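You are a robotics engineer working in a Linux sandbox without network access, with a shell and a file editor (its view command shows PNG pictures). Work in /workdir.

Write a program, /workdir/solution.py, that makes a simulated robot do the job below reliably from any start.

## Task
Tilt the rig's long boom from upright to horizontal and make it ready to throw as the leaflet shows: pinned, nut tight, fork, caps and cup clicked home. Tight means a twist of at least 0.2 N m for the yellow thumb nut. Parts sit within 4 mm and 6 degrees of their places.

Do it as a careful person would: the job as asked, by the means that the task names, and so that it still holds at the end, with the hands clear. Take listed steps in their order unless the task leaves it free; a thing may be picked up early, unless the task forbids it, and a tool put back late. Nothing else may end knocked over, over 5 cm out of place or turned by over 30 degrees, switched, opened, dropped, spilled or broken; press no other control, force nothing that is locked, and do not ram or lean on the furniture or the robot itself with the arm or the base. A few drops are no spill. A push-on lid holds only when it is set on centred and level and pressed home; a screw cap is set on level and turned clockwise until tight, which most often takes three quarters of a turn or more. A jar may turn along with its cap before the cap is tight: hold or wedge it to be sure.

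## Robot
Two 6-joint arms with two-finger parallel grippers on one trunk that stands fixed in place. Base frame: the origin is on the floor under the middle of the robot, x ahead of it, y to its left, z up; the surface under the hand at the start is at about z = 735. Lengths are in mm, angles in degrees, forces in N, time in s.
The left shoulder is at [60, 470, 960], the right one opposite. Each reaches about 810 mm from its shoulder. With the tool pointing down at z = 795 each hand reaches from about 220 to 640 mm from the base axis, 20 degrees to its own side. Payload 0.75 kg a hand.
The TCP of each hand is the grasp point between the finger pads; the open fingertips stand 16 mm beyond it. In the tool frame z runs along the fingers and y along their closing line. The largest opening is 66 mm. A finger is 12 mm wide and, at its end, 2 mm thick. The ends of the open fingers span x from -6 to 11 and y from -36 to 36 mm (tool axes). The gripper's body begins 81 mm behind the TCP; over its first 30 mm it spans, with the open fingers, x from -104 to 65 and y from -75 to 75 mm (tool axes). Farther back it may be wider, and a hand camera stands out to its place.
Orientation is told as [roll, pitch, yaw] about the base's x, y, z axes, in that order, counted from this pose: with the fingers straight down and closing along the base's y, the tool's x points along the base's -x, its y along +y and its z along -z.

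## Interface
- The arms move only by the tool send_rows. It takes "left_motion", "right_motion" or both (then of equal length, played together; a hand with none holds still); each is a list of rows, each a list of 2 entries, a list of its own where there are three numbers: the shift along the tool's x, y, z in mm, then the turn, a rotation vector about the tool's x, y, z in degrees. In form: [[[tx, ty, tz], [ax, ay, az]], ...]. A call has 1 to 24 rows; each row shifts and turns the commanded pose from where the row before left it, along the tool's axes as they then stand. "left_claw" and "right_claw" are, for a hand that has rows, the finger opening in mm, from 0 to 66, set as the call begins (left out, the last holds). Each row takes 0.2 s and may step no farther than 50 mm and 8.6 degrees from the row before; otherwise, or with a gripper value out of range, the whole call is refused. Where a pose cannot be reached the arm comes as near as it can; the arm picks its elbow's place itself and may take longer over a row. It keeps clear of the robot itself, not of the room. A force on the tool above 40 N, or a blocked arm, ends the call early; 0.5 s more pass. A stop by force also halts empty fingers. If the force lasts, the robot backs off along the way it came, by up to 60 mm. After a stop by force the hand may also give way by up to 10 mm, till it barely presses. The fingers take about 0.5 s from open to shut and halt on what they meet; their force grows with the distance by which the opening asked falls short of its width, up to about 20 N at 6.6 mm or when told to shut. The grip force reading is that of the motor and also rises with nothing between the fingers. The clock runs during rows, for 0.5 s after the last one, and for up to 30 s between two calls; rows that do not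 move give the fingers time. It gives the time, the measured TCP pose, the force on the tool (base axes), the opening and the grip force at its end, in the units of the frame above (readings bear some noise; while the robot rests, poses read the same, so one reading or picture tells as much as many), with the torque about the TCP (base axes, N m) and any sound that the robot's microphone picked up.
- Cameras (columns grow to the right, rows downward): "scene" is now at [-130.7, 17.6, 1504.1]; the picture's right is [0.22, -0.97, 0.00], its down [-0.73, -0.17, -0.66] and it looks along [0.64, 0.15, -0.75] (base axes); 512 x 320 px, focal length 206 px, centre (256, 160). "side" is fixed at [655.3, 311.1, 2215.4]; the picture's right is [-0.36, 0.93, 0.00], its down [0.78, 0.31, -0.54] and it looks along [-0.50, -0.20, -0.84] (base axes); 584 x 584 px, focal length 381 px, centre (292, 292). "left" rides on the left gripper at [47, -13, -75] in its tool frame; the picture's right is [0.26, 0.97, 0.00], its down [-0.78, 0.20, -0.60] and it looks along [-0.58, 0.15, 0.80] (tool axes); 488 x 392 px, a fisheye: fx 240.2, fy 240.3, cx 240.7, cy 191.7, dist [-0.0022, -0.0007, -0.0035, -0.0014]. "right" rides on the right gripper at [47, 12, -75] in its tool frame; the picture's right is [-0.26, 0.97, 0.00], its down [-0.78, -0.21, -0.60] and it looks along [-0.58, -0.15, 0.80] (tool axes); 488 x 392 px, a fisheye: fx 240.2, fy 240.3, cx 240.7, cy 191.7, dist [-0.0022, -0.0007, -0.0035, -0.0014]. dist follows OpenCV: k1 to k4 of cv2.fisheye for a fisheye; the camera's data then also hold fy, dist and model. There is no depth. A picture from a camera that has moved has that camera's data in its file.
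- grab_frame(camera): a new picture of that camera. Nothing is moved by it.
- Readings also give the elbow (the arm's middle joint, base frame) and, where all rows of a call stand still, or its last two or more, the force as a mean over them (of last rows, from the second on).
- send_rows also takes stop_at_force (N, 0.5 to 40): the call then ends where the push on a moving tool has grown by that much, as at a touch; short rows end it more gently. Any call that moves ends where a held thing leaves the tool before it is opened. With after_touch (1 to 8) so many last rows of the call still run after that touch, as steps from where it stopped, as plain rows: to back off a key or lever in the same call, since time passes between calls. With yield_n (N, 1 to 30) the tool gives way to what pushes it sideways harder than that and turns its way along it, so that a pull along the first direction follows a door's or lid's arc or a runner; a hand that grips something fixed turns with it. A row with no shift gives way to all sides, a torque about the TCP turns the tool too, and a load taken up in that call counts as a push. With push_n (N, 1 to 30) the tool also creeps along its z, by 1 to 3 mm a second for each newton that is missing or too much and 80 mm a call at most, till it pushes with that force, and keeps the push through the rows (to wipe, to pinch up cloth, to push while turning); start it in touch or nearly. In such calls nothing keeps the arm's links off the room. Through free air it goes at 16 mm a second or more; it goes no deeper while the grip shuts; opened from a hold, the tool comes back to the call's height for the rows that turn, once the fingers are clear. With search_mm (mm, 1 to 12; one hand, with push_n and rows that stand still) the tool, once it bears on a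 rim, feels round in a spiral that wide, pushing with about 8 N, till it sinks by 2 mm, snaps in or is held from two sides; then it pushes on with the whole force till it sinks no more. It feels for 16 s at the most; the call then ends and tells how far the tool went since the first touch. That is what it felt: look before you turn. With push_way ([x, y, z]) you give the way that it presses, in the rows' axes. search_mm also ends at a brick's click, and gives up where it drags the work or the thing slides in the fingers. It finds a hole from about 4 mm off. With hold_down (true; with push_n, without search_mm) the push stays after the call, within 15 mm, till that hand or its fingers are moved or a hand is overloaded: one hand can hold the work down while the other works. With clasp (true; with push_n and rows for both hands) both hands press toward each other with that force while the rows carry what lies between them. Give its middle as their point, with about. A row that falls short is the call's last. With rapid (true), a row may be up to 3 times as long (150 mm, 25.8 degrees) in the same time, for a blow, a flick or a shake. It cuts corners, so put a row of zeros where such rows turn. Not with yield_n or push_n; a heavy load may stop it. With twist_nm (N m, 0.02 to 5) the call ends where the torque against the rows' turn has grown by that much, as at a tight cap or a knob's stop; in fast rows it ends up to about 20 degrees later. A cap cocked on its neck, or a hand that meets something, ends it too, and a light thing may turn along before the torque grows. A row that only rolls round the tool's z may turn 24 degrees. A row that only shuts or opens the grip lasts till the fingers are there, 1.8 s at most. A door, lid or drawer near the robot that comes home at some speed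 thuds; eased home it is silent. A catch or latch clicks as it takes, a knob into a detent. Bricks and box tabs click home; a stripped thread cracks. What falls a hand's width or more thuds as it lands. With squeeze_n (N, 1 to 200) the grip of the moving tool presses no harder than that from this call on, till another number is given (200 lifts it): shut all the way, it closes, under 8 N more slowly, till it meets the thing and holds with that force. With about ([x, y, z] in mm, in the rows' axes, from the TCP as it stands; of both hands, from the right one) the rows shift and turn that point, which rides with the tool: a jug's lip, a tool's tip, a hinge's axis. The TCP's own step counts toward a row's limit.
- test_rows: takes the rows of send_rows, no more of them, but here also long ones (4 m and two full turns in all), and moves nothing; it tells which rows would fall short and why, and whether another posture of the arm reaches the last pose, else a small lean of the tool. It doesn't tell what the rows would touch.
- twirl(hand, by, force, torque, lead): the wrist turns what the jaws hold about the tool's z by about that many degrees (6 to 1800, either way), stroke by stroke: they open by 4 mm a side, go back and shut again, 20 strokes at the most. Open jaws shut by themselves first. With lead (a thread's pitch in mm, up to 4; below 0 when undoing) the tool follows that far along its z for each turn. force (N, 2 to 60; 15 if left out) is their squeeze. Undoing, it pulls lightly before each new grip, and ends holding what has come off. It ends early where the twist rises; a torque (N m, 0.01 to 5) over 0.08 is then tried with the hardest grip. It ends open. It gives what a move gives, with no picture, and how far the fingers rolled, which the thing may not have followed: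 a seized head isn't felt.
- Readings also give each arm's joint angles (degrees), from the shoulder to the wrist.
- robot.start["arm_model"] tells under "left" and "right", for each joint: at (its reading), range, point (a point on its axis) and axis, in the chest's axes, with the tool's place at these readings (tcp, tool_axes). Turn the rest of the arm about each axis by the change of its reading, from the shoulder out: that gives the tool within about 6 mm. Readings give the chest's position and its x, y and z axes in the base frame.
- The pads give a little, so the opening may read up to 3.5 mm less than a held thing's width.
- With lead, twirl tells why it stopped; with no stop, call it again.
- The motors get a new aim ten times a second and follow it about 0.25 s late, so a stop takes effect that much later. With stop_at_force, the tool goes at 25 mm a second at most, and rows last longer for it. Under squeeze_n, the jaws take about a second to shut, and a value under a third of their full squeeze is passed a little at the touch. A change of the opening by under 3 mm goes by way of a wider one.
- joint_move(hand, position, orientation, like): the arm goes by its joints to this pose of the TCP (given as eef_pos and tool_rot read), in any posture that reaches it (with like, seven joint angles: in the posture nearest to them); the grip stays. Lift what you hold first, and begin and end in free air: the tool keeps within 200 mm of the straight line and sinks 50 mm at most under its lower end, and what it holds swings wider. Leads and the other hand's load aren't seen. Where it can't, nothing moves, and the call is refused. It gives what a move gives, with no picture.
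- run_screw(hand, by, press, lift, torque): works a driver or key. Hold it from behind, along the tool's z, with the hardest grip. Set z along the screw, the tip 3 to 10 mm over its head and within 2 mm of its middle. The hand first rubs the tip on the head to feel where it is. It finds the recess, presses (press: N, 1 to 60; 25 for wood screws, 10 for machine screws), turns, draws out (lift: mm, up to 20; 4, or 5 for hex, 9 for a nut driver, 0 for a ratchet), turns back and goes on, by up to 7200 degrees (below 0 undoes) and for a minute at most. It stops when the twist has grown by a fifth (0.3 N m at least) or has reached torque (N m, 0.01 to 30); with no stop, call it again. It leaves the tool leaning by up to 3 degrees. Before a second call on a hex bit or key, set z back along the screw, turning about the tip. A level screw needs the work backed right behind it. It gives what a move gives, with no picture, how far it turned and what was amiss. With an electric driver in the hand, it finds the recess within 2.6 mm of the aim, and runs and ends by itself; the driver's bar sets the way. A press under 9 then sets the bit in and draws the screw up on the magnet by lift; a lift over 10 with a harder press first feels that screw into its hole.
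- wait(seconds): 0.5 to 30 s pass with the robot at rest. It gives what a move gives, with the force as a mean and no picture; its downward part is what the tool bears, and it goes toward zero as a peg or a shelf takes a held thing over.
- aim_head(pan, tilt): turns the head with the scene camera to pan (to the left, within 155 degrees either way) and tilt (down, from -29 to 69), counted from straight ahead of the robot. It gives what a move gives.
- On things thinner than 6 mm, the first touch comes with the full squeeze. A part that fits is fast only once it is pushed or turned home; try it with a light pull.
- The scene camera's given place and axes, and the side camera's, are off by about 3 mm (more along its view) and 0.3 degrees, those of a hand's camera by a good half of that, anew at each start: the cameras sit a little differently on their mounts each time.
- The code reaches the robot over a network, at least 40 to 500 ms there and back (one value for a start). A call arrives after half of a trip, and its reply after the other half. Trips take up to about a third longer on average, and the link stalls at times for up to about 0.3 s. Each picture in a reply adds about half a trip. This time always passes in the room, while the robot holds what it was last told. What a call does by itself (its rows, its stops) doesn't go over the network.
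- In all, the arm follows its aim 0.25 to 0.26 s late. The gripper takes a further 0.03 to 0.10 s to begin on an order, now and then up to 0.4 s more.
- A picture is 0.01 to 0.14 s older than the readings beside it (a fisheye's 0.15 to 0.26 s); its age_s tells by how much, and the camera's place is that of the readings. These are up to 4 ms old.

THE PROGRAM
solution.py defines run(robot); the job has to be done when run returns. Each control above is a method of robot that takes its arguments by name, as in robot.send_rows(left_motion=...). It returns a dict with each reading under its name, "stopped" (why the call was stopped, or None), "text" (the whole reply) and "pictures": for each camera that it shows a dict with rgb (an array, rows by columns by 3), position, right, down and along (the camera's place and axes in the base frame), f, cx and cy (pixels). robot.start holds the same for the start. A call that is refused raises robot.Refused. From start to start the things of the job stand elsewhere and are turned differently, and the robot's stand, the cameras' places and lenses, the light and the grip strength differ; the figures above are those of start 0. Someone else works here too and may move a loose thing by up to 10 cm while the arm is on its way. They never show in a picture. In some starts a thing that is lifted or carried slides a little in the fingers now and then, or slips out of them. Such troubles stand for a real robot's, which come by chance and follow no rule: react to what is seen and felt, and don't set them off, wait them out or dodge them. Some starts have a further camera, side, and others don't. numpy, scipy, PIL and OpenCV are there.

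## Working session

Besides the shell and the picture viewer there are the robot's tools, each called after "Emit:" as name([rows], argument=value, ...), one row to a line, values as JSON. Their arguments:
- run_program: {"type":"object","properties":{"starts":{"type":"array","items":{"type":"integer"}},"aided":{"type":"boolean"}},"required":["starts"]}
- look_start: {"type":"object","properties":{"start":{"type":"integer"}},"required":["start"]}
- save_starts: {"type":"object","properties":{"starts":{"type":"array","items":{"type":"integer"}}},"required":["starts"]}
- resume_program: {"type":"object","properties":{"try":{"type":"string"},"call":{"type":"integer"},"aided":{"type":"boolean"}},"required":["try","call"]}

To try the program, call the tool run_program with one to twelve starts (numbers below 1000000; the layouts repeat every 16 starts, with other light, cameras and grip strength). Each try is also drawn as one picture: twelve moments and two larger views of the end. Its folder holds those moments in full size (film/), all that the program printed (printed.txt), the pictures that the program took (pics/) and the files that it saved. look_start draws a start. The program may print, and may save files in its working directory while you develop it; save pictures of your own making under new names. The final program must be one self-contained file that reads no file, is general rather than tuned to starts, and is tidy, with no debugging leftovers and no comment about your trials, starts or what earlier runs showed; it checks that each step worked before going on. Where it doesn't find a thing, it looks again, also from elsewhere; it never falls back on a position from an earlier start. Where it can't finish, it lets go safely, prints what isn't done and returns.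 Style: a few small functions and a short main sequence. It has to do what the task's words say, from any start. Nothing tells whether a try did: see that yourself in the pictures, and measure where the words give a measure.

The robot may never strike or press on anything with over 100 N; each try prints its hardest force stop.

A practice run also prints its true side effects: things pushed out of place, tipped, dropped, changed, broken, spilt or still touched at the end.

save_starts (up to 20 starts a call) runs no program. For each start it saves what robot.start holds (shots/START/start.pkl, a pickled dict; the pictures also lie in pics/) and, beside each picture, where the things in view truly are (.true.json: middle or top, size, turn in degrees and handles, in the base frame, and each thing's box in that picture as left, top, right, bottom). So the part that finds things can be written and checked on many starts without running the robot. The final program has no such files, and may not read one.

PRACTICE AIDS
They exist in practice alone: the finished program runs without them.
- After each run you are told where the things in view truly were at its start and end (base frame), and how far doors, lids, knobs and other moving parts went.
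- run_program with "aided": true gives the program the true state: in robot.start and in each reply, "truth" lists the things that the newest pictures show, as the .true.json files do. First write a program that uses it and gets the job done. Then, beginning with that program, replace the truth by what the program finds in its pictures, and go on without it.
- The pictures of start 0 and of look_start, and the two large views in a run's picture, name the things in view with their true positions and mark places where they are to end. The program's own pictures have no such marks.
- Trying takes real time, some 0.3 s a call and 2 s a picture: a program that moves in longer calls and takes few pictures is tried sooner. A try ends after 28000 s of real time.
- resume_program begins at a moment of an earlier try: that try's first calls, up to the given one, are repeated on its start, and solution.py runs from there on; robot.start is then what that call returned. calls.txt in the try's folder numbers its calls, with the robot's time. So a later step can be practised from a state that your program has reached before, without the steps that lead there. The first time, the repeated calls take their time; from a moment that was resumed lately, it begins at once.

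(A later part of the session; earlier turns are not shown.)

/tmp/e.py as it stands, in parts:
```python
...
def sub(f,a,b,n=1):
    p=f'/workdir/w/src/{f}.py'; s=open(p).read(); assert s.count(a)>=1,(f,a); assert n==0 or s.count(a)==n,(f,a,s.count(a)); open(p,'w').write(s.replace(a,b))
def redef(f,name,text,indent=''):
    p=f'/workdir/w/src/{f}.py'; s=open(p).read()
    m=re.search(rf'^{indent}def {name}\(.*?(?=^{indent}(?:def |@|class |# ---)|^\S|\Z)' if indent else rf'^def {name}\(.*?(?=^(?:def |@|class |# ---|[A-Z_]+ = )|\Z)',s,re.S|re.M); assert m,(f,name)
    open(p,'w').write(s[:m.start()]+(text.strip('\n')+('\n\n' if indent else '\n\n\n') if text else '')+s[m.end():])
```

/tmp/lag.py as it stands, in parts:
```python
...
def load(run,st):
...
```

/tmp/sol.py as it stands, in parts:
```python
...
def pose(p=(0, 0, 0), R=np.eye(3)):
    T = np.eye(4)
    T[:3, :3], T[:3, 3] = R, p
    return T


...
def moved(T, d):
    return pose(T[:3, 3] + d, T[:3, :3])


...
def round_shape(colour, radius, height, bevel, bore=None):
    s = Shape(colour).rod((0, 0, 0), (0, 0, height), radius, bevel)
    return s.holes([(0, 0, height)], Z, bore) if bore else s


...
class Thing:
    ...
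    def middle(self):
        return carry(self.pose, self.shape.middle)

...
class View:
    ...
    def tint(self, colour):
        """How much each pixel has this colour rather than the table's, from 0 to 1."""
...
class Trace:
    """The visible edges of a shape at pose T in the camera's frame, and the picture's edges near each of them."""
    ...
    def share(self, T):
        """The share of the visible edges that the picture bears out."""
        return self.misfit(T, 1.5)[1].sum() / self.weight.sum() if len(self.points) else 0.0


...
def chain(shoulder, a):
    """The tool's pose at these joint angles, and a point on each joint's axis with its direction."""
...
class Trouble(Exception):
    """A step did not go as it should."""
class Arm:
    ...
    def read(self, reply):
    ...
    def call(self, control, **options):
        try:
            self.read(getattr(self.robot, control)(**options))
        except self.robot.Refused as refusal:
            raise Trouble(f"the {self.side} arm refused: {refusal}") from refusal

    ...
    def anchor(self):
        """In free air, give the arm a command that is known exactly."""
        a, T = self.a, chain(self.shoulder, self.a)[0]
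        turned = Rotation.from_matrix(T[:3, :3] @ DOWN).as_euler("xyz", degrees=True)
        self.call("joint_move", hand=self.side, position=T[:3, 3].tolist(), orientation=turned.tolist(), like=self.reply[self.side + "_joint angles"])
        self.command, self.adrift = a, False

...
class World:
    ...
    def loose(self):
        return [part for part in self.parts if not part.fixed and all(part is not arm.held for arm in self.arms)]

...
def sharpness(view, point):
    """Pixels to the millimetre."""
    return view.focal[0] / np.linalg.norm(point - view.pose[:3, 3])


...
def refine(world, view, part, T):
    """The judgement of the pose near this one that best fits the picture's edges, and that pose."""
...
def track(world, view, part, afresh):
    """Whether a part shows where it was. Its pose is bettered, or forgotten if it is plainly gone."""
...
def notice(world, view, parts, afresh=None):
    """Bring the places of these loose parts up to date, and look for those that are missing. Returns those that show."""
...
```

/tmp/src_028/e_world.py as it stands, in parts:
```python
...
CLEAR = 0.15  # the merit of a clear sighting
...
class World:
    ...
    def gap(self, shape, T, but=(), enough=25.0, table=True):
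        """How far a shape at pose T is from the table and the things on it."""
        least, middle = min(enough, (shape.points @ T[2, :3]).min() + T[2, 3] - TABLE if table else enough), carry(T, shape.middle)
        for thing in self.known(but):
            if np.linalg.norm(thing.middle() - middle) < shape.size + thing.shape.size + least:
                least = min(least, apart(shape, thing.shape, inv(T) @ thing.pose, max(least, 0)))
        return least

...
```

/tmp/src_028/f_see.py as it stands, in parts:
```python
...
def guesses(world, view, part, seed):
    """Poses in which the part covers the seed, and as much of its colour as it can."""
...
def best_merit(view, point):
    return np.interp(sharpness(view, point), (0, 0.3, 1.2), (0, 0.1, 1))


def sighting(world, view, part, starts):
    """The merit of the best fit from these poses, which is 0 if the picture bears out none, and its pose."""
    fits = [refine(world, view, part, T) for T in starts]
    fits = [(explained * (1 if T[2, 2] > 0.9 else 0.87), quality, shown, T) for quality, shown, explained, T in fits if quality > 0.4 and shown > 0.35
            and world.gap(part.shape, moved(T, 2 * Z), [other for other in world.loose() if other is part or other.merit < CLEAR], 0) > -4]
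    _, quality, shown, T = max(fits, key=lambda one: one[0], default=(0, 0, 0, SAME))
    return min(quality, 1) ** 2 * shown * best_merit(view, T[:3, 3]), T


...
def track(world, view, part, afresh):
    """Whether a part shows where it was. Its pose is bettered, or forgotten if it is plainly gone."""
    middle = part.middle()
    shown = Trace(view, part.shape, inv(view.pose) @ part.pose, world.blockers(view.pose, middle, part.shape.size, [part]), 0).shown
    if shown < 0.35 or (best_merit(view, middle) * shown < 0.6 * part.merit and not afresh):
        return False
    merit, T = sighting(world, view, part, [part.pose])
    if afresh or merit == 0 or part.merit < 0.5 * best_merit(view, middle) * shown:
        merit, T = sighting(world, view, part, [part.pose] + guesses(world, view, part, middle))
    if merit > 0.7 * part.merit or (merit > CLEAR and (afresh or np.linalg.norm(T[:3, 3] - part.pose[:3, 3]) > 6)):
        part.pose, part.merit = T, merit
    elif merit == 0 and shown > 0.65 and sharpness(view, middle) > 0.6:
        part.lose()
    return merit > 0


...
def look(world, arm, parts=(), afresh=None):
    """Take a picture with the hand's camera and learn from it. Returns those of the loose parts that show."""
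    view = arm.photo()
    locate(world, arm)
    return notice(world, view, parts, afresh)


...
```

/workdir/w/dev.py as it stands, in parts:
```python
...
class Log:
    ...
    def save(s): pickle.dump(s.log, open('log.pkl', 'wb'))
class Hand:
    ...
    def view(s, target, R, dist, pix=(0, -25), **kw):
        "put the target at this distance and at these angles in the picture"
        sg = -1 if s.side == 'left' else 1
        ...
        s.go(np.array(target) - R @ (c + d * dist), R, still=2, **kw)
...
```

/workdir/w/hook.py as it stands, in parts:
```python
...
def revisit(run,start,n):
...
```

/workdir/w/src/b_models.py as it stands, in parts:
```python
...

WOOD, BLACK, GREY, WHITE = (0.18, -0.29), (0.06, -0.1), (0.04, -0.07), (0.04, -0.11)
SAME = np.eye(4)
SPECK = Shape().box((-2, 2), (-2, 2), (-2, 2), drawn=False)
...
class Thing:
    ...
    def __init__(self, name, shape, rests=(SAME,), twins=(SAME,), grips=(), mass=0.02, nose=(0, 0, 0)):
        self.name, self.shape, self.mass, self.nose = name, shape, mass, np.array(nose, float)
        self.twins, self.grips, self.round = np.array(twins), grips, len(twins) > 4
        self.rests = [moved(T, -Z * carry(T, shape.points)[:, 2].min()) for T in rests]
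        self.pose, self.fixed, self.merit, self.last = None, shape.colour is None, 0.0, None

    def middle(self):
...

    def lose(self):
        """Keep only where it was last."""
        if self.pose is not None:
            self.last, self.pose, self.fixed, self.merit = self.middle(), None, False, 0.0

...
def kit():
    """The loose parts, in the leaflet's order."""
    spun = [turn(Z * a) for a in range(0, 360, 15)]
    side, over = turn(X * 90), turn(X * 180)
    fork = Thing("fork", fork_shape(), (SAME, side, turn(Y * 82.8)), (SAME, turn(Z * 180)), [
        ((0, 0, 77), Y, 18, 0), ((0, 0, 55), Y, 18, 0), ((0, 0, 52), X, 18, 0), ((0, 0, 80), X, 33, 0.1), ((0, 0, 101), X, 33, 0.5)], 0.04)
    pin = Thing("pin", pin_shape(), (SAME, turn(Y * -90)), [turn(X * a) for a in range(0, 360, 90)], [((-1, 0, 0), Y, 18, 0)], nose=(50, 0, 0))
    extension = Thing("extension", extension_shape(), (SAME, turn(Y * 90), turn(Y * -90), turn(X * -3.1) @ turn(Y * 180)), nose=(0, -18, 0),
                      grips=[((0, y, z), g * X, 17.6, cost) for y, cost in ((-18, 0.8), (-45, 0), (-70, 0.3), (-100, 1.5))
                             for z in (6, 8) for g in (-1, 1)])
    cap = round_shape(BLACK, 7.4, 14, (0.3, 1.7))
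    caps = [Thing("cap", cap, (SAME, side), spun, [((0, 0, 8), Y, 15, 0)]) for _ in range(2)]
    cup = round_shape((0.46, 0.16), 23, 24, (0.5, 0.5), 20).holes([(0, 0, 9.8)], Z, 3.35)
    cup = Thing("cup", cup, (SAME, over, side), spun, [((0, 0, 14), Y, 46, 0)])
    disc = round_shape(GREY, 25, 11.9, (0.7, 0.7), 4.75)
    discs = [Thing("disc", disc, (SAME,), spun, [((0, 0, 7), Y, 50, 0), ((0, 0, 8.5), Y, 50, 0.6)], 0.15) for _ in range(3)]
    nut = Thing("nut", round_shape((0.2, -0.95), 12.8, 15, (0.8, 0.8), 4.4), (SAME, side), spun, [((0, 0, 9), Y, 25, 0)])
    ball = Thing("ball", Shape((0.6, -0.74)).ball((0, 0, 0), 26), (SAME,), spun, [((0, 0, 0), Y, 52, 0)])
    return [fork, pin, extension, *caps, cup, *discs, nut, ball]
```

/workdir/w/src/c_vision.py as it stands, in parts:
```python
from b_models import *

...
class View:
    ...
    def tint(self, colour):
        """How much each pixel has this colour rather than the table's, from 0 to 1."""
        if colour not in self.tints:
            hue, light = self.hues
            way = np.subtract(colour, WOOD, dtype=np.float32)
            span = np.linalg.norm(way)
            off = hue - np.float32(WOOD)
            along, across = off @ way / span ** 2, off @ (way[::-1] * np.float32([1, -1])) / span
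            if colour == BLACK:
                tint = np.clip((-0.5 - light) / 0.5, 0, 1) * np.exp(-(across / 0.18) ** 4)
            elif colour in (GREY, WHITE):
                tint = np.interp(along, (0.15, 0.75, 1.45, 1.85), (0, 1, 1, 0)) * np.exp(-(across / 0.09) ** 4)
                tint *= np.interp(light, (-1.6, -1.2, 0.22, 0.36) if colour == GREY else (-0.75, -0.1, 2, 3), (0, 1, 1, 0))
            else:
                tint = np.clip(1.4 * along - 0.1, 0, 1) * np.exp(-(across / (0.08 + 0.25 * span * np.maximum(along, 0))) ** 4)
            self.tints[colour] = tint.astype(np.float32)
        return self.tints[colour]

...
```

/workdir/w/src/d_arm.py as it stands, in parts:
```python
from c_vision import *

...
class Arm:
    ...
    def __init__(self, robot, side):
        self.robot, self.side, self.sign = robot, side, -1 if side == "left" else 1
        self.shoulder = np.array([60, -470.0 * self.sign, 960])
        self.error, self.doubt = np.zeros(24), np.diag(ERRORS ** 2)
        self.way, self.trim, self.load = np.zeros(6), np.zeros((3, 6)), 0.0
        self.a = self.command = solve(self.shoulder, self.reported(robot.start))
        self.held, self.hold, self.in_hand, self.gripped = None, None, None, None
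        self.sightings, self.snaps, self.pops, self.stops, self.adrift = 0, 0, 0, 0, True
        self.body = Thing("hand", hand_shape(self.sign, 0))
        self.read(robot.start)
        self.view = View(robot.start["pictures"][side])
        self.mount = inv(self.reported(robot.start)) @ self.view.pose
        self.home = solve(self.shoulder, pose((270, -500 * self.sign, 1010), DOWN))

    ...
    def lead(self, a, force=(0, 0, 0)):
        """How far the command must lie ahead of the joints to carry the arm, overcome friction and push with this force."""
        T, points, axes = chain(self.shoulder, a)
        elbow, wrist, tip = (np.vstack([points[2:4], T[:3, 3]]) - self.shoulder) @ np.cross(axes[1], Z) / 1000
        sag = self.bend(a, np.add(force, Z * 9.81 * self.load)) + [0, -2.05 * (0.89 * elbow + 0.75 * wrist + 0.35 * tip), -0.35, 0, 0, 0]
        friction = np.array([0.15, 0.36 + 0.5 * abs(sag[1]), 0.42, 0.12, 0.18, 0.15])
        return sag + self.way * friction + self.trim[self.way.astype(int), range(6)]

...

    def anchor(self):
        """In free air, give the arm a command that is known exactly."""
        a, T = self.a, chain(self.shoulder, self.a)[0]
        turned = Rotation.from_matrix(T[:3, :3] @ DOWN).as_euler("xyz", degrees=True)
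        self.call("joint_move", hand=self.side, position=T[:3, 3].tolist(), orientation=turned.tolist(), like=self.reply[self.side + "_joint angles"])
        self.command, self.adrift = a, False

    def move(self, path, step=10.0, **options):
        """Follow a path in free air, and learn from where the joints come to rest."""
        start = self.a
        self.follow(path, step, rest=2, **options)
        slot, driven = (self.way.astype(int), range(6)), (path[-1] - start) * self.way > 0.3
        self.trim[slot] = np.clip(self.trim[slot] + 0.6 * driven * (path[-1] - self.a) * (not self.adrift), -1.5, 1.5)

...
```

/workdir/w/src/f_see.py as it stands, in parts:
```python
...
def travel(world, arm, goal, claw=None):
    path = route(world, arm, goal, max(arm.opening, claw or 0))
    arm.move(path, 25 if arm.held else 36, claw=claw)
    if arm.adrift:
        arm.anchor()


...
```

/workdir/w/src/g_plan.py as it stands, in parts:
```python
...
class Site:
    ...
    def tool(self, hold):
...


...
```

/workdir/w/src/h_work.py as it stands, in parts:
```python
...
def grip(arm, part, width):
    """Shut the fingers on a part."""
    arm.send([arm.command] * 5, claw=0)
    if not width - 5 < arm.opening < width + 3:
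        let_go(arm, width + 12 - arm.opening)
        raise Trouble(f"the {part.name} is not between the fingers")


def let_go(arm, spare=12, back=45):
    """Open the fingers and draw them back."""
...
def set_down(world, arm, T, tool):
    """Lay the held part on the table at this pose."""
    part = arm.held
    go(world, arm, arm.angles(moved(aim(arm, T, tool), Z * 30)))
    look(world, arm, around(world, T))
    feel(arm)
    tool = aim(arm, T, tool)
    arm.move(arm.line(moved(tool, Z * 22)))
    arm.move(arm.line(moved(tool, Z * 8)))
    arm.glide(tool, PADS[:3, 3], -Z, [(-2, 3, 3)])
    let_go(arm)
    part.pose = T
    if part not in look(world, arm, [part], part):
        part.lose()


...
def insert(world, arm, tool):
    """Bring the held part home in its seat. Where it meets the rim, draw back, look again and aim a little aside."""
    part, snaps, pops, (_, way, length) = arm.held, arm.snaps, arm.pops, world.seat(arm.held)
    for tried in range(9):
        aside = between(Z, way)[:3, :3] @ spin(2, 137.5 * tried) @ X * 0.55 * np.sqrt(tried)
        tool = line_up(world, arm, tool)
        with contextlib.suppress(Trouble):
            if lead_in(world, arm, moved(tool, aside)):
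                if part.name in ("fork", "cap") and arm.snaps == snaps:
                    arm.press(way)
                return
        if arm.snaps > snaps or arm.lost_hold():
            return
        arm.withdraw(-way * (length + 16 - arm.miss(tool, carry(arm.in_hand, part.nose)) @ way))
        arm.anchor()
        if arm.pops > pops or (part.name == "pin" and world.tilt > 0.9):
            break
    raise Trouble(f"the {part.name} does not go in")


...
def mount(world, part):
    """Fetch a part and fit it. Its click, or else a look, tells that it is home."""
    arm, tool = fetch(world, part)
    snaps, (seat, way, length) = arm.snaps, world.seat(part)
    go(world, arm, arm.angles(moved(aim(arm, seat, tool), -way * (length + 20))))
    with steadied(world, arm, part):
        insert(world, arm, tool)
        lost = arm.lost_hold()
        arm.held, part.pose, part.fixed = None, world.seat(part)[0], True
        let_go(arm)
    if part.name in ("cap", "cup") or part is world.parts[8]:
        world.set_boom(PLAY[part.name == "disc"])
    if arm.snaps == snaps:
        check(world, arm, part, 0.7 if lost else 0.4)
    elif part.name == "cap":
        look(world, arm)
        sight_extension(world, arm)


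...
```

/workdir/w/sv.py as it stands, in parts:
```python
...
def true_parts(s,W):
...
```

View /tmp/m.png

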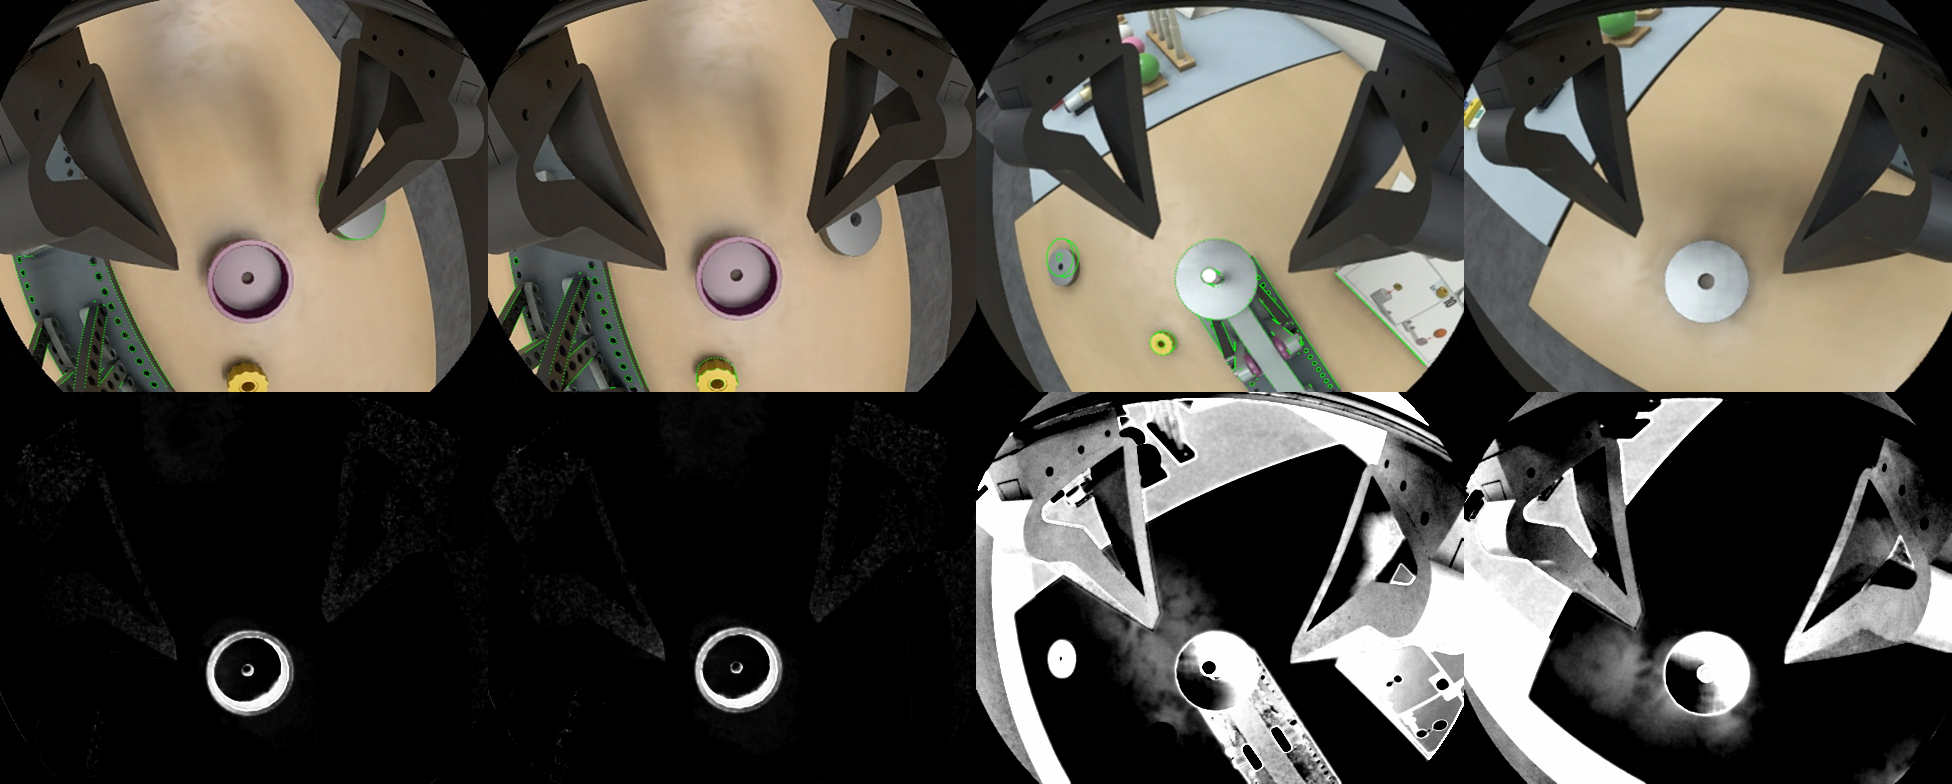

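```bash
cd /workdir/w; cat > /tmp/x.py <<'E'
import sys; sys.path[:0]=['/workdir/w','/workdir/w/src']
from hook import *
from h_work import *
np.set_printoptions(precision=2)
for n,pts in ((39,[(235,285),(255,290),(245,262),(250,245),(250,50)]),(41,[(235,285),(255,290)]),(54,[(215,285),(222,300),(255,260),(190,220)]),(59,[(220,275),(230,300),(265,265),(150,280),(260,340)])):
    W,arm=revisit(29,36,n); h,l=arm.view.hues
    for x,y in pts: print(n,(x,y),arm.view.smooth[::-1,::-1][y,x].round(),h[::-1,::-1][y,x],l[::-1,::-1][y,x].round(2))
E
python - < /tmp/x.py
```

```text
39 (235, 285) [151. 132. 138.] [0.15 0.  ] -0.02
39 (255, 290) [163. 145. 151.] [ 0.13 -0.01] 0.06
39 (245, 262) [160. 139. 145.] [ 0.15 -0.01] 0.03
39 (250, 245) [125.  92. 106.] [0.3  0.08] -0.26
39 (250, 50) [174. 147. 113.] [ 0.18 -0.29] -0.0
41 (235, 285) [160. 141. 147.] [ 0.13 -0.  ] 0.03
41 (255, 290) [166. 148. 154.] [ 0.13 -0.  ] 0.07
54 (215, 285) [209. 223. 228.] [ 0.01 -0.01] 0.34
54 (222, 300) [223. 236. 239.] [ 0.01 -0.01] 0.4
54 (255, 260) [148. 158. 159.] [ 0.   -0.02] 0.02
54 (190, 220) [205. 186. 153.] [ 0.16 -0.21] 0.16
59 (220, 275) [204. 218. 221.] [ 0.01 -0.02] 0.34
59 (230, 300) [216. 230. 233.] [ 0.01 -0.02] 0.39
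59 (265, 265) [148. 157. 159.] [ 0.01 -0.02] 0.03
59 (150, 280) [204. 187. 160.] [ 0.15 -0.18] 0.19
59 (260, 340) [189. 174. 147.] [ 0.14 -0.19] 0.12
```

```bash
cd /workdir/w; cat > /tmp/x.py <<'E'
import glob,re,collections
out=collections.defaultdict(list)
for f in sorted(glob.glob('/workdir/runs/02[4-9]*/trace.txt')):
    tgt=None; inr=False
    for l in open(f):
        if l.startswith('pick '): tgt=l.split()[1][:3]; inr=True
        elif l.startswith(('< reach_for','== end')): inr=False
        elif l.startswith('look') and inr:
            m=[float(x) for x in re.findall(tgt+r'\* ([\d.]+):',l)]
            out[tgt].append((max(m,default=0),f.split('/')[3].replace('_start','/'),l.split()[2]))
for k,v in out.items():
    v.sort(); print(k,len(v),'med',v[len(v)//2][0],' '.join('%.2f@%s:%s'%x for x in v[:7]))
E
python /tmp/x.py
```

```text
for 94 med 0.81 0.29@029/24:30 0.44@028/46:18 0.47@029/24:15 0.48@024/11:13 0.50@029/24:14 0.51@024/10:13 0.56@025/26:19
pin 77 med 1.0 0.43@029/38:31 0.47@028/22:30 0.48@028/34:24 0.49@028/34:23 0.52@024/2:27 0.56@028/22:29 0.59@028/46:29
ext 72 med 1.0 0.58@028/20:93 0.66@024/15:51 0.66@029/24:42 0.66@029/24:43 0.69@024/15:50 0.72@027/23:28 0.74@025/26:36
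cap 132 med 0.9 0.39@024/10:39 0.45@029/24:9 0.46@024/10:38 0.53@028/19:56 0.55@025/21:37 0.55@029/24:12 0.55@029/24:13
bal 37 med 0.59 0.00@028/20:31 0.20@024/10:44 0.21@028/46:97 0.28@024/10:45 0.29@027/21:98 0.31@025/21:83 0.31@028/22:165
cup 66 med 0.94 0.00@029/36:39 0.00@029/36:41 0.18@029/36:43 0.24@028/22:92 0.24@029/36:44 0.26@025/18:72 0.27@028/22:51
dis 132 med 0.66 0.00@025/21:59 0.00@029/36:59 0.17@027/21:76 0.18@029/36:49 0.19@025/21:61 0.22@029/36:61 0.30@028/22:135
nut 32 med 0.61 0.40@028/19:20 0.45@028/19:19 0.45@028/46:78 0.49@025/21:67 0.49@028/20:38 0.49@029/48:78 0.52@028/20:39
```

```bash
cd /workdir/w; cat > /tmp/x.py <<'E'
import sys; sys.path[:0]=['/workdir/w','/workdir/w/src']
from hook import *
from h_work import *
from PIL import Image
rows=[]
for r,s,n,name in ((28,20,31,'ball'),(28,46,97,'ball'),(28,22,92,'cup'),(25,21,59,'disc'),(27,21,76,'disc'),(29,24,30,'fork')):
    try: W,arm=revisit(r,s,n)
    except Exception as e: print(r,s,e); continue
    v=arm.view
    part=[p for p in W.parts if p.name==name][0]
    im=np.array(Image.open(f'/workdir/runs/{r:03d}_start{s}/o{n:03d}.jpg').resize((488,392)))
    t=(v.tint(part.shape.colour)*255).astype(np.uint8)[::-1,::-1]
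    rows.append(np.vstack([im,np.dstack([t]*3)])[:,90:400])
    for p in W.parts:
        if p.name==name and p.pose is not None and not p.fixed and sharpness(v,p.middle())>1.2:
            j=refine(W,v,p,p.pose); tr=Trace(v,p.shape,inv(v.pose)@j[3],[],2)
            print(r,s,n,name,p.pose[:3,3].round(),p.pose[2,2].round(2),round(p.merit,2),'%.2f %.2f %.0f'%j[:3],'share %.2f'%tr.share(inv(v.pose)@j[3]))
Image.fromarray(np.hstack(rows)).save('/tmp/m.png')
E
python - < /tmp/x.py
```

```text
28 20 31 ball [ 464. -414.  761.] 1.0 0.49 0.36 1.00 -2 share 0.27
28 46 97 ball [ 487. -297.  761.] 1.0 0.32 0.45 1.00 3 share 0.34
28 22 92 cup [368.   2. 735.] 1.0 0.96 0.49 1.00 27 share 0.66
25 21 59 disc [449. 423. 735.] 1.0 0.82 0.35 1.00 9 share 0.52
27 21 76 disc [449. 423. 735.] 1.0 0.83 0.41 1.00 11 share 0.55
29 24 30 fork [288. -15. 735.] 1.0 0.72 0.54 1.00 30 share 0.58
```

View /tmp/m.png

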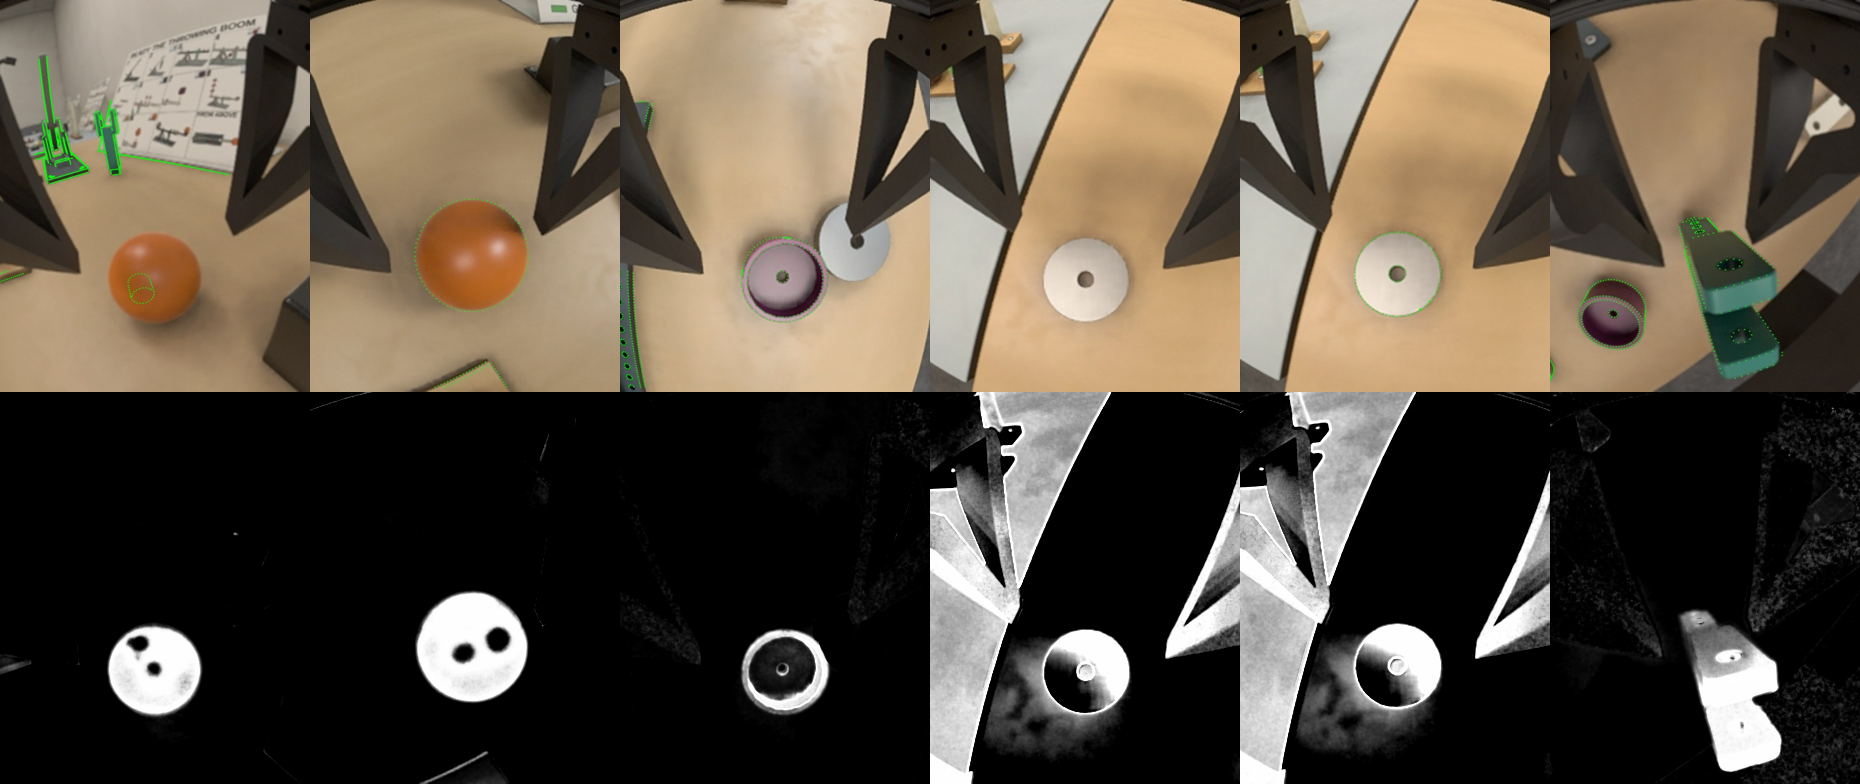

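```bash
cd /workdir/w; python - <<'E'
import json,glob
for s in range(16):
    for f in sorted(glob.glob(f'/workdir/shots/{s}/pics/*scene*.true.json'))[:1]:
        d=json.load(open(f)); d=d['things'] if isinstance(d,dict) and 'things' in d else d
        print(s,[ {k:v for k,v in t.items() if k!='box'} for t in d if 'ball' in t.get('name','')][:1])
E
grep -n "def ball" -A14 src/a_geom.py; grep -n "def facing" -A28 src/a_geom.py
```

```text
0 [{'name': 'throwing ball', 'centre': [413.0, -18.0, 761.0], 'size': [52.0, 52.0, 52.0], 'yaw': -84.0, 'tilt': 0, 'foot_top_z': [735.0, 787.0]}]
1 [{'name': 'throwing ball', 'centre': [316.0, -439.0, 761.0], 'size': [52.0, 52.0, 52.0], 'yaw': 59.0, 'tilt': 0, 'foot_top_z': [735.0, 787.0]}]
2 [{'name': 'throwing ball', 'centre': [353.0, -181.0, 761.0], 'size': [52.0, 52.0, 52.0], 'yaw': 94.0, 'tilt': 0, 'foot_top_z': [735.0, 787.0]}]
3 [{'name': 'throwing ball', 'centre': [324.0, 151.0, 761.0], 'size': [52.0, 52.0, 52.0], 'yaw': -171.0, 'tilt': 0, 'foot_top_z': [735.0, 787.0]}]
4 [{'name': 'throwing ball', 'centre': [463.0, -412.0, 761.0], 'size': [52.0, 52.0, 52.0], 'yaw': 90.0, 'tilt': 0, 'foot_top_z': [735.0, 787.0]}]
5 [{'name': 'throwing ball', 'centre': [514.0, -102.0, 761.0], 'size': [52.0, 52.0, 52.0], 'yaw': -137.0, 'tilt': 0, 'foot_top_z': [735.0, 787.0]}]
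6 [{'name': 'throwing ball', 'centre': [542.0, -76.0, 769.0], 'size': [52.0, 52.0, 52.0], 'yaw': 110.0, 'tilt': 0, 'foot_top_z': [743.0, 795.0]}]
7 [{'name': 'throwing ball', 'centre': [561.0, -186.0, 761.0], 'size': [52.0, 52.0, 52.0], 'yaw': -49.0, 'tilt': 0, 'foot_top_z': [735.0, 787.0]}]
8 [{'name': 'throwing ball', 'centre': [408.0, -225.0, 761.0], 'size': [52.0, 52.0, 52.0], 'yaw': 49.0, 'tilt': 0, 'foot_top_z': [735.0, 787.0]}]
9 [{'name': 'throwing ball', 'centre': [477.0, -294.0, 761.0], 'size': [52.0, 52.0, 52.0], 'yaw': 163.0, 'tilt': 0, 'foot_top_z': [735.0, 787.0]}]
10 [{'name': 'throwing ball', 'centre': [532.0, -91.0, 761.0], 'size': [52.0, 52.0, 52.0], 'yaw': -166.0, 'tilt': 0, 'foot_top_z': [735.0, 787.0]}]
11 [{'name': 'throwing ball', 'centre': [339.0, -49.0, 761.0], 'size': [52.0, 52.0, 52.0], 'yaw': 36.0, 'tilt': 0, 'foot_top_z': [735.0, 787.0]}]
12 [{'name': 'throwing ball', 'centre': [611.0, -384.0, 761.0], 'size': [52.0, 52.0, 52.0], 'yaw': -104.0, 'tilt': 0, 'foot_top_z': [735.0, 787.0]}]
13 [{'name': 'throwing ball', 'centre': [437.0, -81.0, 769.0], 'size': [52.0, 52.0, 52.0], 'yaw': -86.0, 'tilt': 0, 'foot_top_z': [743.0, 795.0]}]
14 [{'name': 'throwing ball', 'centre': [512.0, 36.0, 769.0], 'size': [52.0, 52.0, 52.0], 'yaw': -77.0, 'tilt': 0, 'foot_top_z': [743.0, 795.0]}]
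15 [{'name': 'throwing ball', 'centre': [442.0, 91.0, 761.0], 'size': [52.0, 52.0, 52.0], 'yaw': -165.0, 'tilt': 0, 'foot_top_z': [735.0, 787.0]}]
162:    def ball(self, centre, radius):
163-        centre = np.asarray(centre, float)
164-        self.hull(centre + radius * unit([p for p in itertools.product((-1, 0, 1), repeat=3) if any(p)]))
165-        self.rounds.append((centre, centre, radius, len(self.first) - 1))
166-        return self
167-
168-    @functools.cached_property
169-    def inner(self):
170-        """Some points spread through the shape, well within its outline."""
171-        points = np.random.default_rng(0).uniform(self.low, self.high, (3000, 3))
172-        points = points[self.gap(points) < -1.2]
173-        chosen = [np.linalg.norm(points - self.middle, axis=1).argmin()]
174-        for _ in range(47):
175-            chosen.append(np.linalg.norm(points[:, None] - points[chosen], axis=2).min(axis=1).argmax())
176-        return points[chosen]
194:    def facing(self, eye):
195-        """Every edge as seen from the eye: points, directions, outward sides, lengths, kinds and solids.
196-
197-        The kind is 0 for a crease, 1 for an outline, 2 for a hole's rim and -1 for one turned away.
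198-        """
199-        e = self.edges
200-        view = unit(eye - e[:, 0:3])
201-        a, b = np.sum(view * e[:, 6:9], 1), np.sum(view * e[:, 9:12], 1)
202-        kind = np.where(e[:, 14] > 0, np.where(a > 0.22, 2, -1), np.where(a * b < 0, 1, np.where(np.minimum(a, b) > 0.15, 0, -1)))
203-        out = np.where((kind == 1)[:, None], unit(np.abs(b)[:, None] * e[:, 6:9] + np.abs(a)[:, None] * e[:, 9:12]),
204-                       unit(e[:, 6:9] + e[:, 9:12]))
205-        rows = [np.c_[e[:, 0:3] + out * e[:, 12:13], e[:, 3:6], np.where(e[:, 14:15] > 0, -e[:, 9:12], out), e[:, 15], kind, e[:, 13]]]
206-        rows += [round_outline(eye, *one) for one in self.rounds]
207-        return np.vstack(rows)
208-
209-
210-def apart(a, b, T, enough):
211-    """The distance between shape a and shape b at pose T in a's frame."""
212-    least = enough
213-    for shape, points in ((a, carry(T, b.points)), (b, carry(inv(T), a.points))):
214-        near = points[np.all((points > shape.low - enough) & (points < shape.high + enough), axis=1)]
215-        if len(near):
216-            least = min(least, shape.gap(near).min())
217-    return least
218-
219-
220-def round_outline(eye, a, b, radius, solid):
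221-    """The outline of a cylinder's side, or of a ball, as seen from the eye."""
222-    length = np.linalg.norm(b - a)
```

```bash
cd /workdir/runs; for d in 025_* 028_* 029_*; do python - <<E
import pickle,os,time,glob
d='$d'
L=pickle.load(open(d+'/log.pkl','rb'))
f=sorted(glob.glob(d+'/o*.jpg'))
print(d,len(L),'wall in calls %.0f'%sum(r.get('wall',0) for n,k,r in L),time.strftime('%H:%M',time.gmtime(os.path.getmtime(f[0]))),time.strftime('%H:%M',time.gmtime(os.path.getmtime(f[-1]))),open(d+'/trace.txt').read().split('\n')[-2],len(f))
E
done; nproc; free -g | head -2
```

```text
025_start16 1064 wall in calls 2918 01:56 02:46 cpu 249 120
025_start18 1270 wall in calls 2868 01:56 02:47 cpu 217 141
025_start21 824 wall in calls 2235 01:56 02:36 cpu 167 86
025_start26 723 wall in calls 1837 01:56 02:29 cpu 192 85
025_start27 839 wall in calls 2207 01:56 02:36 cpu 196 97
025_start30 592 wall in calls 1347 01:56 02:21 cpu 181 80
028_start19 418 wall in calls 1050 04:52 05:14 cpu 277 62
028_start20 565 wall in calls 1272 04:53 05:18 cpu 259 94
028_start22 1519 wall in calls 3839 04:52 06:02 cpu 361 168
028_start32 530 wall in calls 1365 04:52 05:18 cpu 214 68
028_start34 832 wall in calls 2378 04:52 05:35 cpu 203 87
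028_start46 882 wall in calls 2195 04:53 05:33 cpu 211 100
029_start24 347 wall in calls 799 06:46 07:03 cpu 244 48
029_start36 1245 wall in calls 3326 06:46 07:46 cpu 305 138
029_start38 934 wall in calls 2215 06:46 07:29 cpu 395 146
029_start48 821 wall in calls 1875 06:46 07:21 cpu 251 95
2
               total        used        free      shared  buff/cache   available
Mem:               3           0           2           0           1           3
```

```bash
cd /workdir/w; cp -r src /tmp/src_029; cat /tmp/e.py; cat > /tmp/x.py <<'E'
exec(open('/tmp/e.py').read())
# arm
sub('d_arm','''        return sag + self.way * friction + self.trim[self.way.astype(int), range(6)]''',
'''        return sag + self.way * friction + self.trim[0] * (1 - self.way) / 2 + self.trim[1] * (1 + self.way) / 2''')
sub('d_arm','np.zeros(6), np.zeros((3, 6)), 0.0','np.zeros(6), np.zeros((2, 6)), 0.0')
sub('d_arm','slot, driven = (self.way.astype(int), range(6)),','slot, driven = ((self.way > 0).astype(int), range(6)),')
redef('d_arm','anchor','''    def anchor(self):
        """In free air, give the arm its command outright, since a sum of rows drifts."""
        T = chain(self.shoulder, self.command)[0]
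        turned = Rotation.from_matrix(T[:3, :3] @ DOWN).as_euler("xyz", degrees=True)
        self.call("joint_move", hand=self.side, position=T[:3, 3].tolist(), orientation=turned.tolist(), like=self.reply[self.side + "_joint angles"])
        self.adrift = False
''',4)
sub('f_see','''    if arm.adrift:
        arm.anchor()
''','''    with contextlib.suppress(Trouble):
        arm.anchor()
''')
# colours
sub('b_models','WOOD, BLACK, GREY, WHITE = (0.18, -0.29), (0.06, -0.1), (0.04, -0.07), (0.04, -0.11)',
 'WOOD, BLACK, GREY, WHITE = (0.18, -0.29), (0.06, -0.1), (0.04, -0.07), (0.04, -0.11)\nPINK, GLARING_PINK = (0.46, 0.16), (0.2, 0.02)')
sub('b_models','round_shape((0.46, 0.16), 23','round_shape(PINK, 23')
sub('c_vision','''(-0.75, -0.1, 2, 3), (0, 1, 1, 0))''','''(-0.75, -0.1, 2, 3), (0, 1, 1, 0.7))''')
sub('c_vision','''            self.tints[colour] = tint''','''            if colour == PINK:
                tint = np.maximum(tint, np.exp(-(np.linalg.norm(hue - GLARING_PINK, axis=2) / 0.09) ** 4))
            self.tints[colour] = tint''')
E
python - < /tmp/x.py; grep -n "trim" src/*.py; grep -n "anchor" src/*.py; grep -n -A3 'joint_move' ../runs/029_start38/calls.txt | head -3; python - <<'E'
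import pickle
L=pickle.load(open('/workdir/runs/029_start38/log.pkl','rb'))
for i in (139,140,670,671):
    n,k,r=L[i]; s='right' if i<200 else 'left'; print(n,r['t'],r[s+'_eef_pos'],r[s+'_tool_rot'],k.get('position'),[l for l in r['text'].split('\n') if not l.startswith(('left','right','chest','head'))])
E
```

```text
import re
def sub(f,a,b,n=1):
    p=f'/workdir/w/src/{f}.py'; s=open(p).read(); assert s.count(a)>=1,(f,a); assert n==0 or s.count(a)==n,(f,a,s.count(a)); open(p,'w').write(s.replace(a,b))
def redef(f,name,text,indent=''):
    p=f'/workdir/w/src/{f}.py'; s=open(p).read()
    m=re.search(rf'^{indent}def {name}\(.*?(?=^{indent}(?:def |@|class |# ---)|^\S|\Z)' if indent else rf'^def {name}\(.*?(?=^(?:def |@|class |# ---|[A-Z_]+ = )|\Z)',s,re.S|re.M); assert m,(f,name)
    open(p,'w').write(s[:m.start()]+(text.strip('\n')+('\n\n' if indent else '\n\n\n') if text else '')+s[m.end():])
src/d_arm.py:66:        self.way, self.trim, self.load = np.zeros(6), np.zeros((2, 6)), 0.0
src/d_arm.py:168:        return sag + self.way * friction + self.trim[0] * (1 - self.way) / 2 + self.trim[1] * (1 + self.way) / 2
src/d_arm.py:235:        self.trim[slot] = np.clip(self.trim[slot] + 0.6 * driven * (path[-1] - self.a) * (not self.adrift), -1.5, 1.5)
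src/d_arm.py:223:    def anchor(self):
src/f_see.py:234:        arm.anchor()
src/f_see.py:278:        arm.anchor()
src/h_work.py:283:        arm.anchor()
1:1 1.4 s joint_move
2-2 4.4 s send_rows
3:3 5.5 s joint_move
send_rows 356.2 [269.5, -498.4, 1011.9] [0.8, -0.8, 0.1] None ['t: 356.2']
joint_move 357.2 [269.1, -498.4, 1011.1] [0.9, -0.7, 0.1] [269.50000000000006, -498.3999999999999, 1011.9000000000002] ['t: 357.2']
send_rows 1354.6 [510.2, 141.4, 929.6] [0.2, 2.3, 113.7] None ['t: 1354.6']
joint_move 1355.7 [509.7, 141.5, 925.3] [0.4, 1.9, 113.7] [510.2000000000001, 141.4000000000001, 929.5999999999999] ['t: 1355.7']Traceback (most recent call last):
  File "<stdin>", line 7, in <module>
  File "<string>", line 6, in redef
AssertionError: ('d_arm', 'anchor')
```

```bash
cd /workdir/w; cat > /tmp/x.py <<'E'
exec(open('/tmp/e.py').read())
redef('d_arm','anchor','''    def anchor(self):
        """In free air, give the arm its command outright, since a sum of rows drifts."""
        T = chain(self.shoulder, self.command)[0]
        turned = Rotation.from_matrix(T[:3, :3] @ DOWN).as_euler("xyz", degrees=True)
        with contextlib.suppress(Trouble):
            self.call("joint_move", hand=self.side, position=T[:3, 3].tolist(), orientation=turned.tolist(), like=self.reply[self.side + "_joint angles"])
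            self.adrift = False
''','    ')
sub('f_see','''    if arm.adrift:
        arm.anchor()
''','''    arm.anchor()
''')
# colours
sub('b_models','WOOD, BLACK, GREY, WHITE = (0.18, -0.29), (0.06, -0.1), (0.04, -0.07), (0.04, -0.11)',
 'WOOD, BLACK, GREY, WHITE = (0.18, -0.29), (0.06, -0.1), (0.04, -0.07), (0.04, -0.11)\nPINK, GLARING_PINK = (0.46, 0.16), (0.2, 0.02)')
sub('b_models','round_shape((0.46, 0.16), 23','round_shape(PINK, 23')
sub('c_vision','''(-0.75, -0.1, 2, 3), (0, 1, 1, 0))''','''(-0.75, -0.1, 2, 3), (0, 1, 1, 0.7))''')
sub('c_vision','''            self.tints[colour] = tint''','''            if colour == PINK:
                tint = np.maximum(tint, np.exp(-(np.linalg.norm(hue - GLARING_PINK, axis=2) / 0.09) ** 4))
            self.tints[colour] = tint''')
# rests
sub('b_models','''        self.pose, self.fixed, self.merit, self.last = None, shape.colour is None, 0.0, None
''','''        self.pose, self.fixed, self.merit, self.last, self.tumbled = None, shape.colour is None, 0.0, None, False
''')
sub('b_models','''    def lose(self):
        """Keep only where it was last."""
''','''    def odds(self, T):
        """How likely it is to rest this way. A round part stays upright till it has tumbled."""
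        if T[2, 2] > 0.9:
            return 1.0
        upright = self.pose is not None and self.pose[2, 2] > 0.9 and self.merit > 0.3
        return 0.87 if not self.round else 0.4 if not self.tumbled else 0.6 if upright else 0.87

    def lose(self, tumbled=False):
        """Keep only where it was last."""
        self.tumbled |= tumbled
''')
redef('f_see','sighting','''def sighting(world, view, part, starts, least=0.4):
    """The merit of the best fit from these poses, which is 0 if the picture bears out none, and its pose."""
    fits = [refine(world, view, part, T) for T in starts]
    fits = [(explained * part.odds(T) if explained > 0 else quality - 1, quality, shown, T) for quality, shown, explained, T in fits
            if quality > least and shown > 0.35
            and world.gap(part.shape, moved(T, 2 * Z), [other for other in world.loose() if other is part or other.merit < CLEAR], 0) > -4]
    _, quality, shown, T = max(fits, key=lambda one: one[0], default=(0, 0, 0, SAME))
    return min(quality, 1) ** 2 * shown * best_merit(view, T[:3, 3]), T
''')
sub('f_see','''    merit, T = sighting(world, view, part, [part.pose])
''','''    least = 0.25 if part.merit > 0.3 else 0.4
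    merit, T = sighting(world, view, part, [part.pose])
''')
sub('f_see','[part.pose] + guesses(world, view, part, middle))','[part.pose] + guesses(world, view, part, middle), least)')
sub('f_see','''        part.pose, part.merit = T, merit
    elif merit == 0 and''','''        part.pose, part.merit = T, merit
    elif merit > 0 and afresh:
        part.pose = T
    elif merit == 0 and''')
sub('h_work','''    part.pose = T
    if part not in look(world, arm, [part], part):
        part.lose()''','''    part.pose, part.tumbled = T, T[2, 2] < 0.9
    if part not in look(world, arm, [part], part):
        part.lose(tumbled=True)''')
sub('h_work','''        part.lose()
        raise Trouble(f"the {part.name} is not on the rig")''','''        part.lose(tumbled=True)
        raise Trouble(f"the {part.name} is not on the rig")''')
sub('h_work','''            let_go(arm)
            part.lose()''','''            let_go(arm)
            part.lose(tumbled=True)''')
sub('h_work','0.7 if lost else 0.4','0.6 if lost else 0.2')
E
python - < /tmp/x.py; grep -n "lose(" src/*.py; grep -n "part.merit > 0.3" -B6 -A12 src/f_see.py
```

```text
src/b_models.py:142:    def lose(self, tumbled=False):
src/f_see.py:134:        part.lose()
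src/h_work.py:25:            part.lose()
src/h_work.py:128:        part.lose(tumbled=True)
src/h_work.py:294:        part.lose(tumbled=True)
src/h_work.py:486:            part.lose(tumbled=True)
119-def track(world, view, part, afresh):
120-    """Whether a part shows where it was. Its pose is bettered, or forgotten if it is plainly gone."""
121-    middle = part.middle()
122-    shown = Trace(view, part.shape, inv(view.pose) @ part.pose, world.blockers(view.pose, middle, part.shape.size, [part]), 0).shown
123-    if shown < 0.35 or (best_merit(view, middle) * shown < 0.6 * part.merit and not afresh):
124-        return False
125:    least = 0.25 if part.merit > 0.3 else 0.4
126-    merit, T = sighting(world, view, part, [part.pose])
127-    if afresh or merit == 0 or part.merit < 0.5 * best_merit(view, middle) * shown:
128-        merit, T = sighting(world, view, part, [part.pose] + guesses(world, view, part, middle), least)
129-    if merit > 0.7 * part.merit or (merit > CLEAR and (afresh or np.linalg.norm(T[:3, 3] - part.pose[:3, 3]) > 6)):
130-        part.pose, part.merit = T, merit
131-    elif merit > 0 and afresh:
132-        part.pose = T
133-    elif merit == 0 and shown > 0.65 and sharpness(view, middle) > 0.6:
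134-        part.lose()
135-    return merit > 0
136-
137-
```

```bash
cd /workdir/w; cat > /tmp/x.py <<'E'
exec(open('/tmp/e.py').read())
sub('h_work','''        let_go(arm, width + 12 - arm.opening)
''','''        let_go(arm, width + 12 - arm.opening)
        part.tumbled = True
''')
E
python - < /tmp/x.py
cat > /tmp/v.py <<'E'
import sys,os; sys.path[:0]=['/workdir/w','/workdir/w/src']
from hook import *
from sv import true_parts
import h_work as S
jobs=[(29,24),(29,36),(29,38),(29,48),(28,19),(28,20),(28,22),(28,34),(28,46),(28,32)][int(os.environ['K'])::2]
for r,s in jobs:
    tgt=None; inr=False; out=[]; low=[]
    for l in open(f'/workdir/runs/{r:03d}_start{s}/trace.txt'):
        if l.startswith('pick '): tgt=l.split()[1]; inr=True
        elif l.startswith(('< reach_for','== end')): inr=False
        elif l.startswith('look') and l.split()[2].isdigit():
            n=int(l.split()[2])
            if not inr and n>14: continue
            W,arm=revisit(r,s,n); v=arm.view; tp=true_parts(s,W)
            if inr:
                c=[p for p in W.loose() if p.name==tgt and p.pose is not None]
                if not c: continue
                p=min(c,key=lambda p:np.linalg.norm(p.middle()-arm.tool()[:3,3])); was=p.pose.copy()
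                ok=S.track(W,v,p,True)
                if not ok or p.merit<0.3 or abs(p.pose[2,2]-was[2,2])>.3: low.append('%d:%s %d %.2f %s'%(n,tgt,ok,p.merit,'' if not ok else '%.0f>%.0f'%(was[2,2],p.pose[2,2])))
            else:
                before={p:p.pose for p in W.loose()}
                S.notice(W,v,W.loose())
                for p in W.loose():
                    if p.pose is None or p.pose is before[p]: continue
                    e=min([np.linalg.norm(p.middle()-q) for nm,q,y in tp if nm==p.name]+[999])
                    if (e>15 and p.merit>.03) or (p.round and p.pose[2,2]<.9): out.append('%d:%s %.2f:%.0f up%.0f'%(n,p.name,p.merit,e,p.pose[2,2]))
    print(r,s,'LOW',low,'\n    OFF',out,flush=True)
E
(K=0 python - < /tmp/v.py > /tmp/v0.txt 2>&1 &  K=1 python - < /tmp/v.py > /tmp/v1.txt 2>&1; wait); cat /tmp/v0.txt /tmp/v1.txt | cut -c1-600
```

```text
29 24 LOW ['11:cap 1 0.73 0>1', '30:fork 1 0.29 1>1'] 
    OFF ['4:nut 0.12:11 up0']
29 38 LOW ['40:cap 0 0.00 '] 
    OFF ['14:ball 0.98:175 up1']
28 19 LOW ['18:disc 0 0.00 '] 
    OFF ['3:nut 0.15:8 up0', '11:cap 1.00:63 up1', '13:cap 0.72:63 up1']
28 22 LOW [] 
    OFF []
28 46 LOW ['97:ball 1 0.21 1>1'] 
    OFF ['1:cap 0.21:277 up1', '2:cap 0.25:278 up1', '3:cap 0.63:277 up1', '5:cap 0.53:278 up1', '12:cap 0.71:277 up1', '12:disc 0.55:76 up1']
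29 36 LOW [] 
    OFF ['1:cap 0.14:138 up0', '3:cap 0.07:25 up0']
29 48 LOW ['42:cap 1 0.65 0>1'] 
    OFF ['2:pin 0.11:35 up1']
28 20 LOW [] 
    OFF ['1:nut 0.22:7 up0']
28 34 LOW [] 
    OFF ['1:cap 0.22:275 up1', '1:cap 0.05:221 up1', '5:cap 0.06:145 up1', '6:cap 0.76:275 up1', '12:fork 0.90:191 up1', '12:cap 0.92:275 up1']
28 32 LOW ['43:cap 0 0.00 ', '48:cap 1 1.00 0>1'] 
    OFF ['11:disc 1.00:182 up1']
```

```bash
cd /workdir/w; for x in "029_start38 40" "028_start32 43" "028_start19 18"; do set -- $x; grep -E "^look \w+ $2 " -A2 ../runs/$1/trace.txt | cut -c1-150; done; cat > /tmp/x.py <<'E'
from PIL import Image
import numpy as np
Image.fromarray(np.hstack([np.array(Image.open(f'/workdir/runs/{d}/o{n:03d}.jpg').resize((610,490))) for d,n in (('029_start38',40),('028_start32',43),('028_start19',18))])).save('/tmp/m.png')
E
python /tmp/x.py
```

```text
look right 40 3.6s [25. 35. 98. 10. 76. 20.] cap* 1.00:95
  TROUBLE the cap has moved
!!! Mishap: the cap has moved.
look left 43 3.5s [ -56.   28.  110.   38.   49. -118.] cap* 0.94:39 dis 0.49:1 dis* 0.66:0 nut* 0.87:1
  TROUBLE the cap has moved
!!! Mishap: the cap has moved.
look left 18 4.1s [-53.  44.  73.  -1.  62. -52.] pin* 0.38:10 dis* 0.50:62 bal* 0.77:0
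  TROUBLE the disc has moved
!!! Mishap: the disc has moved.
```

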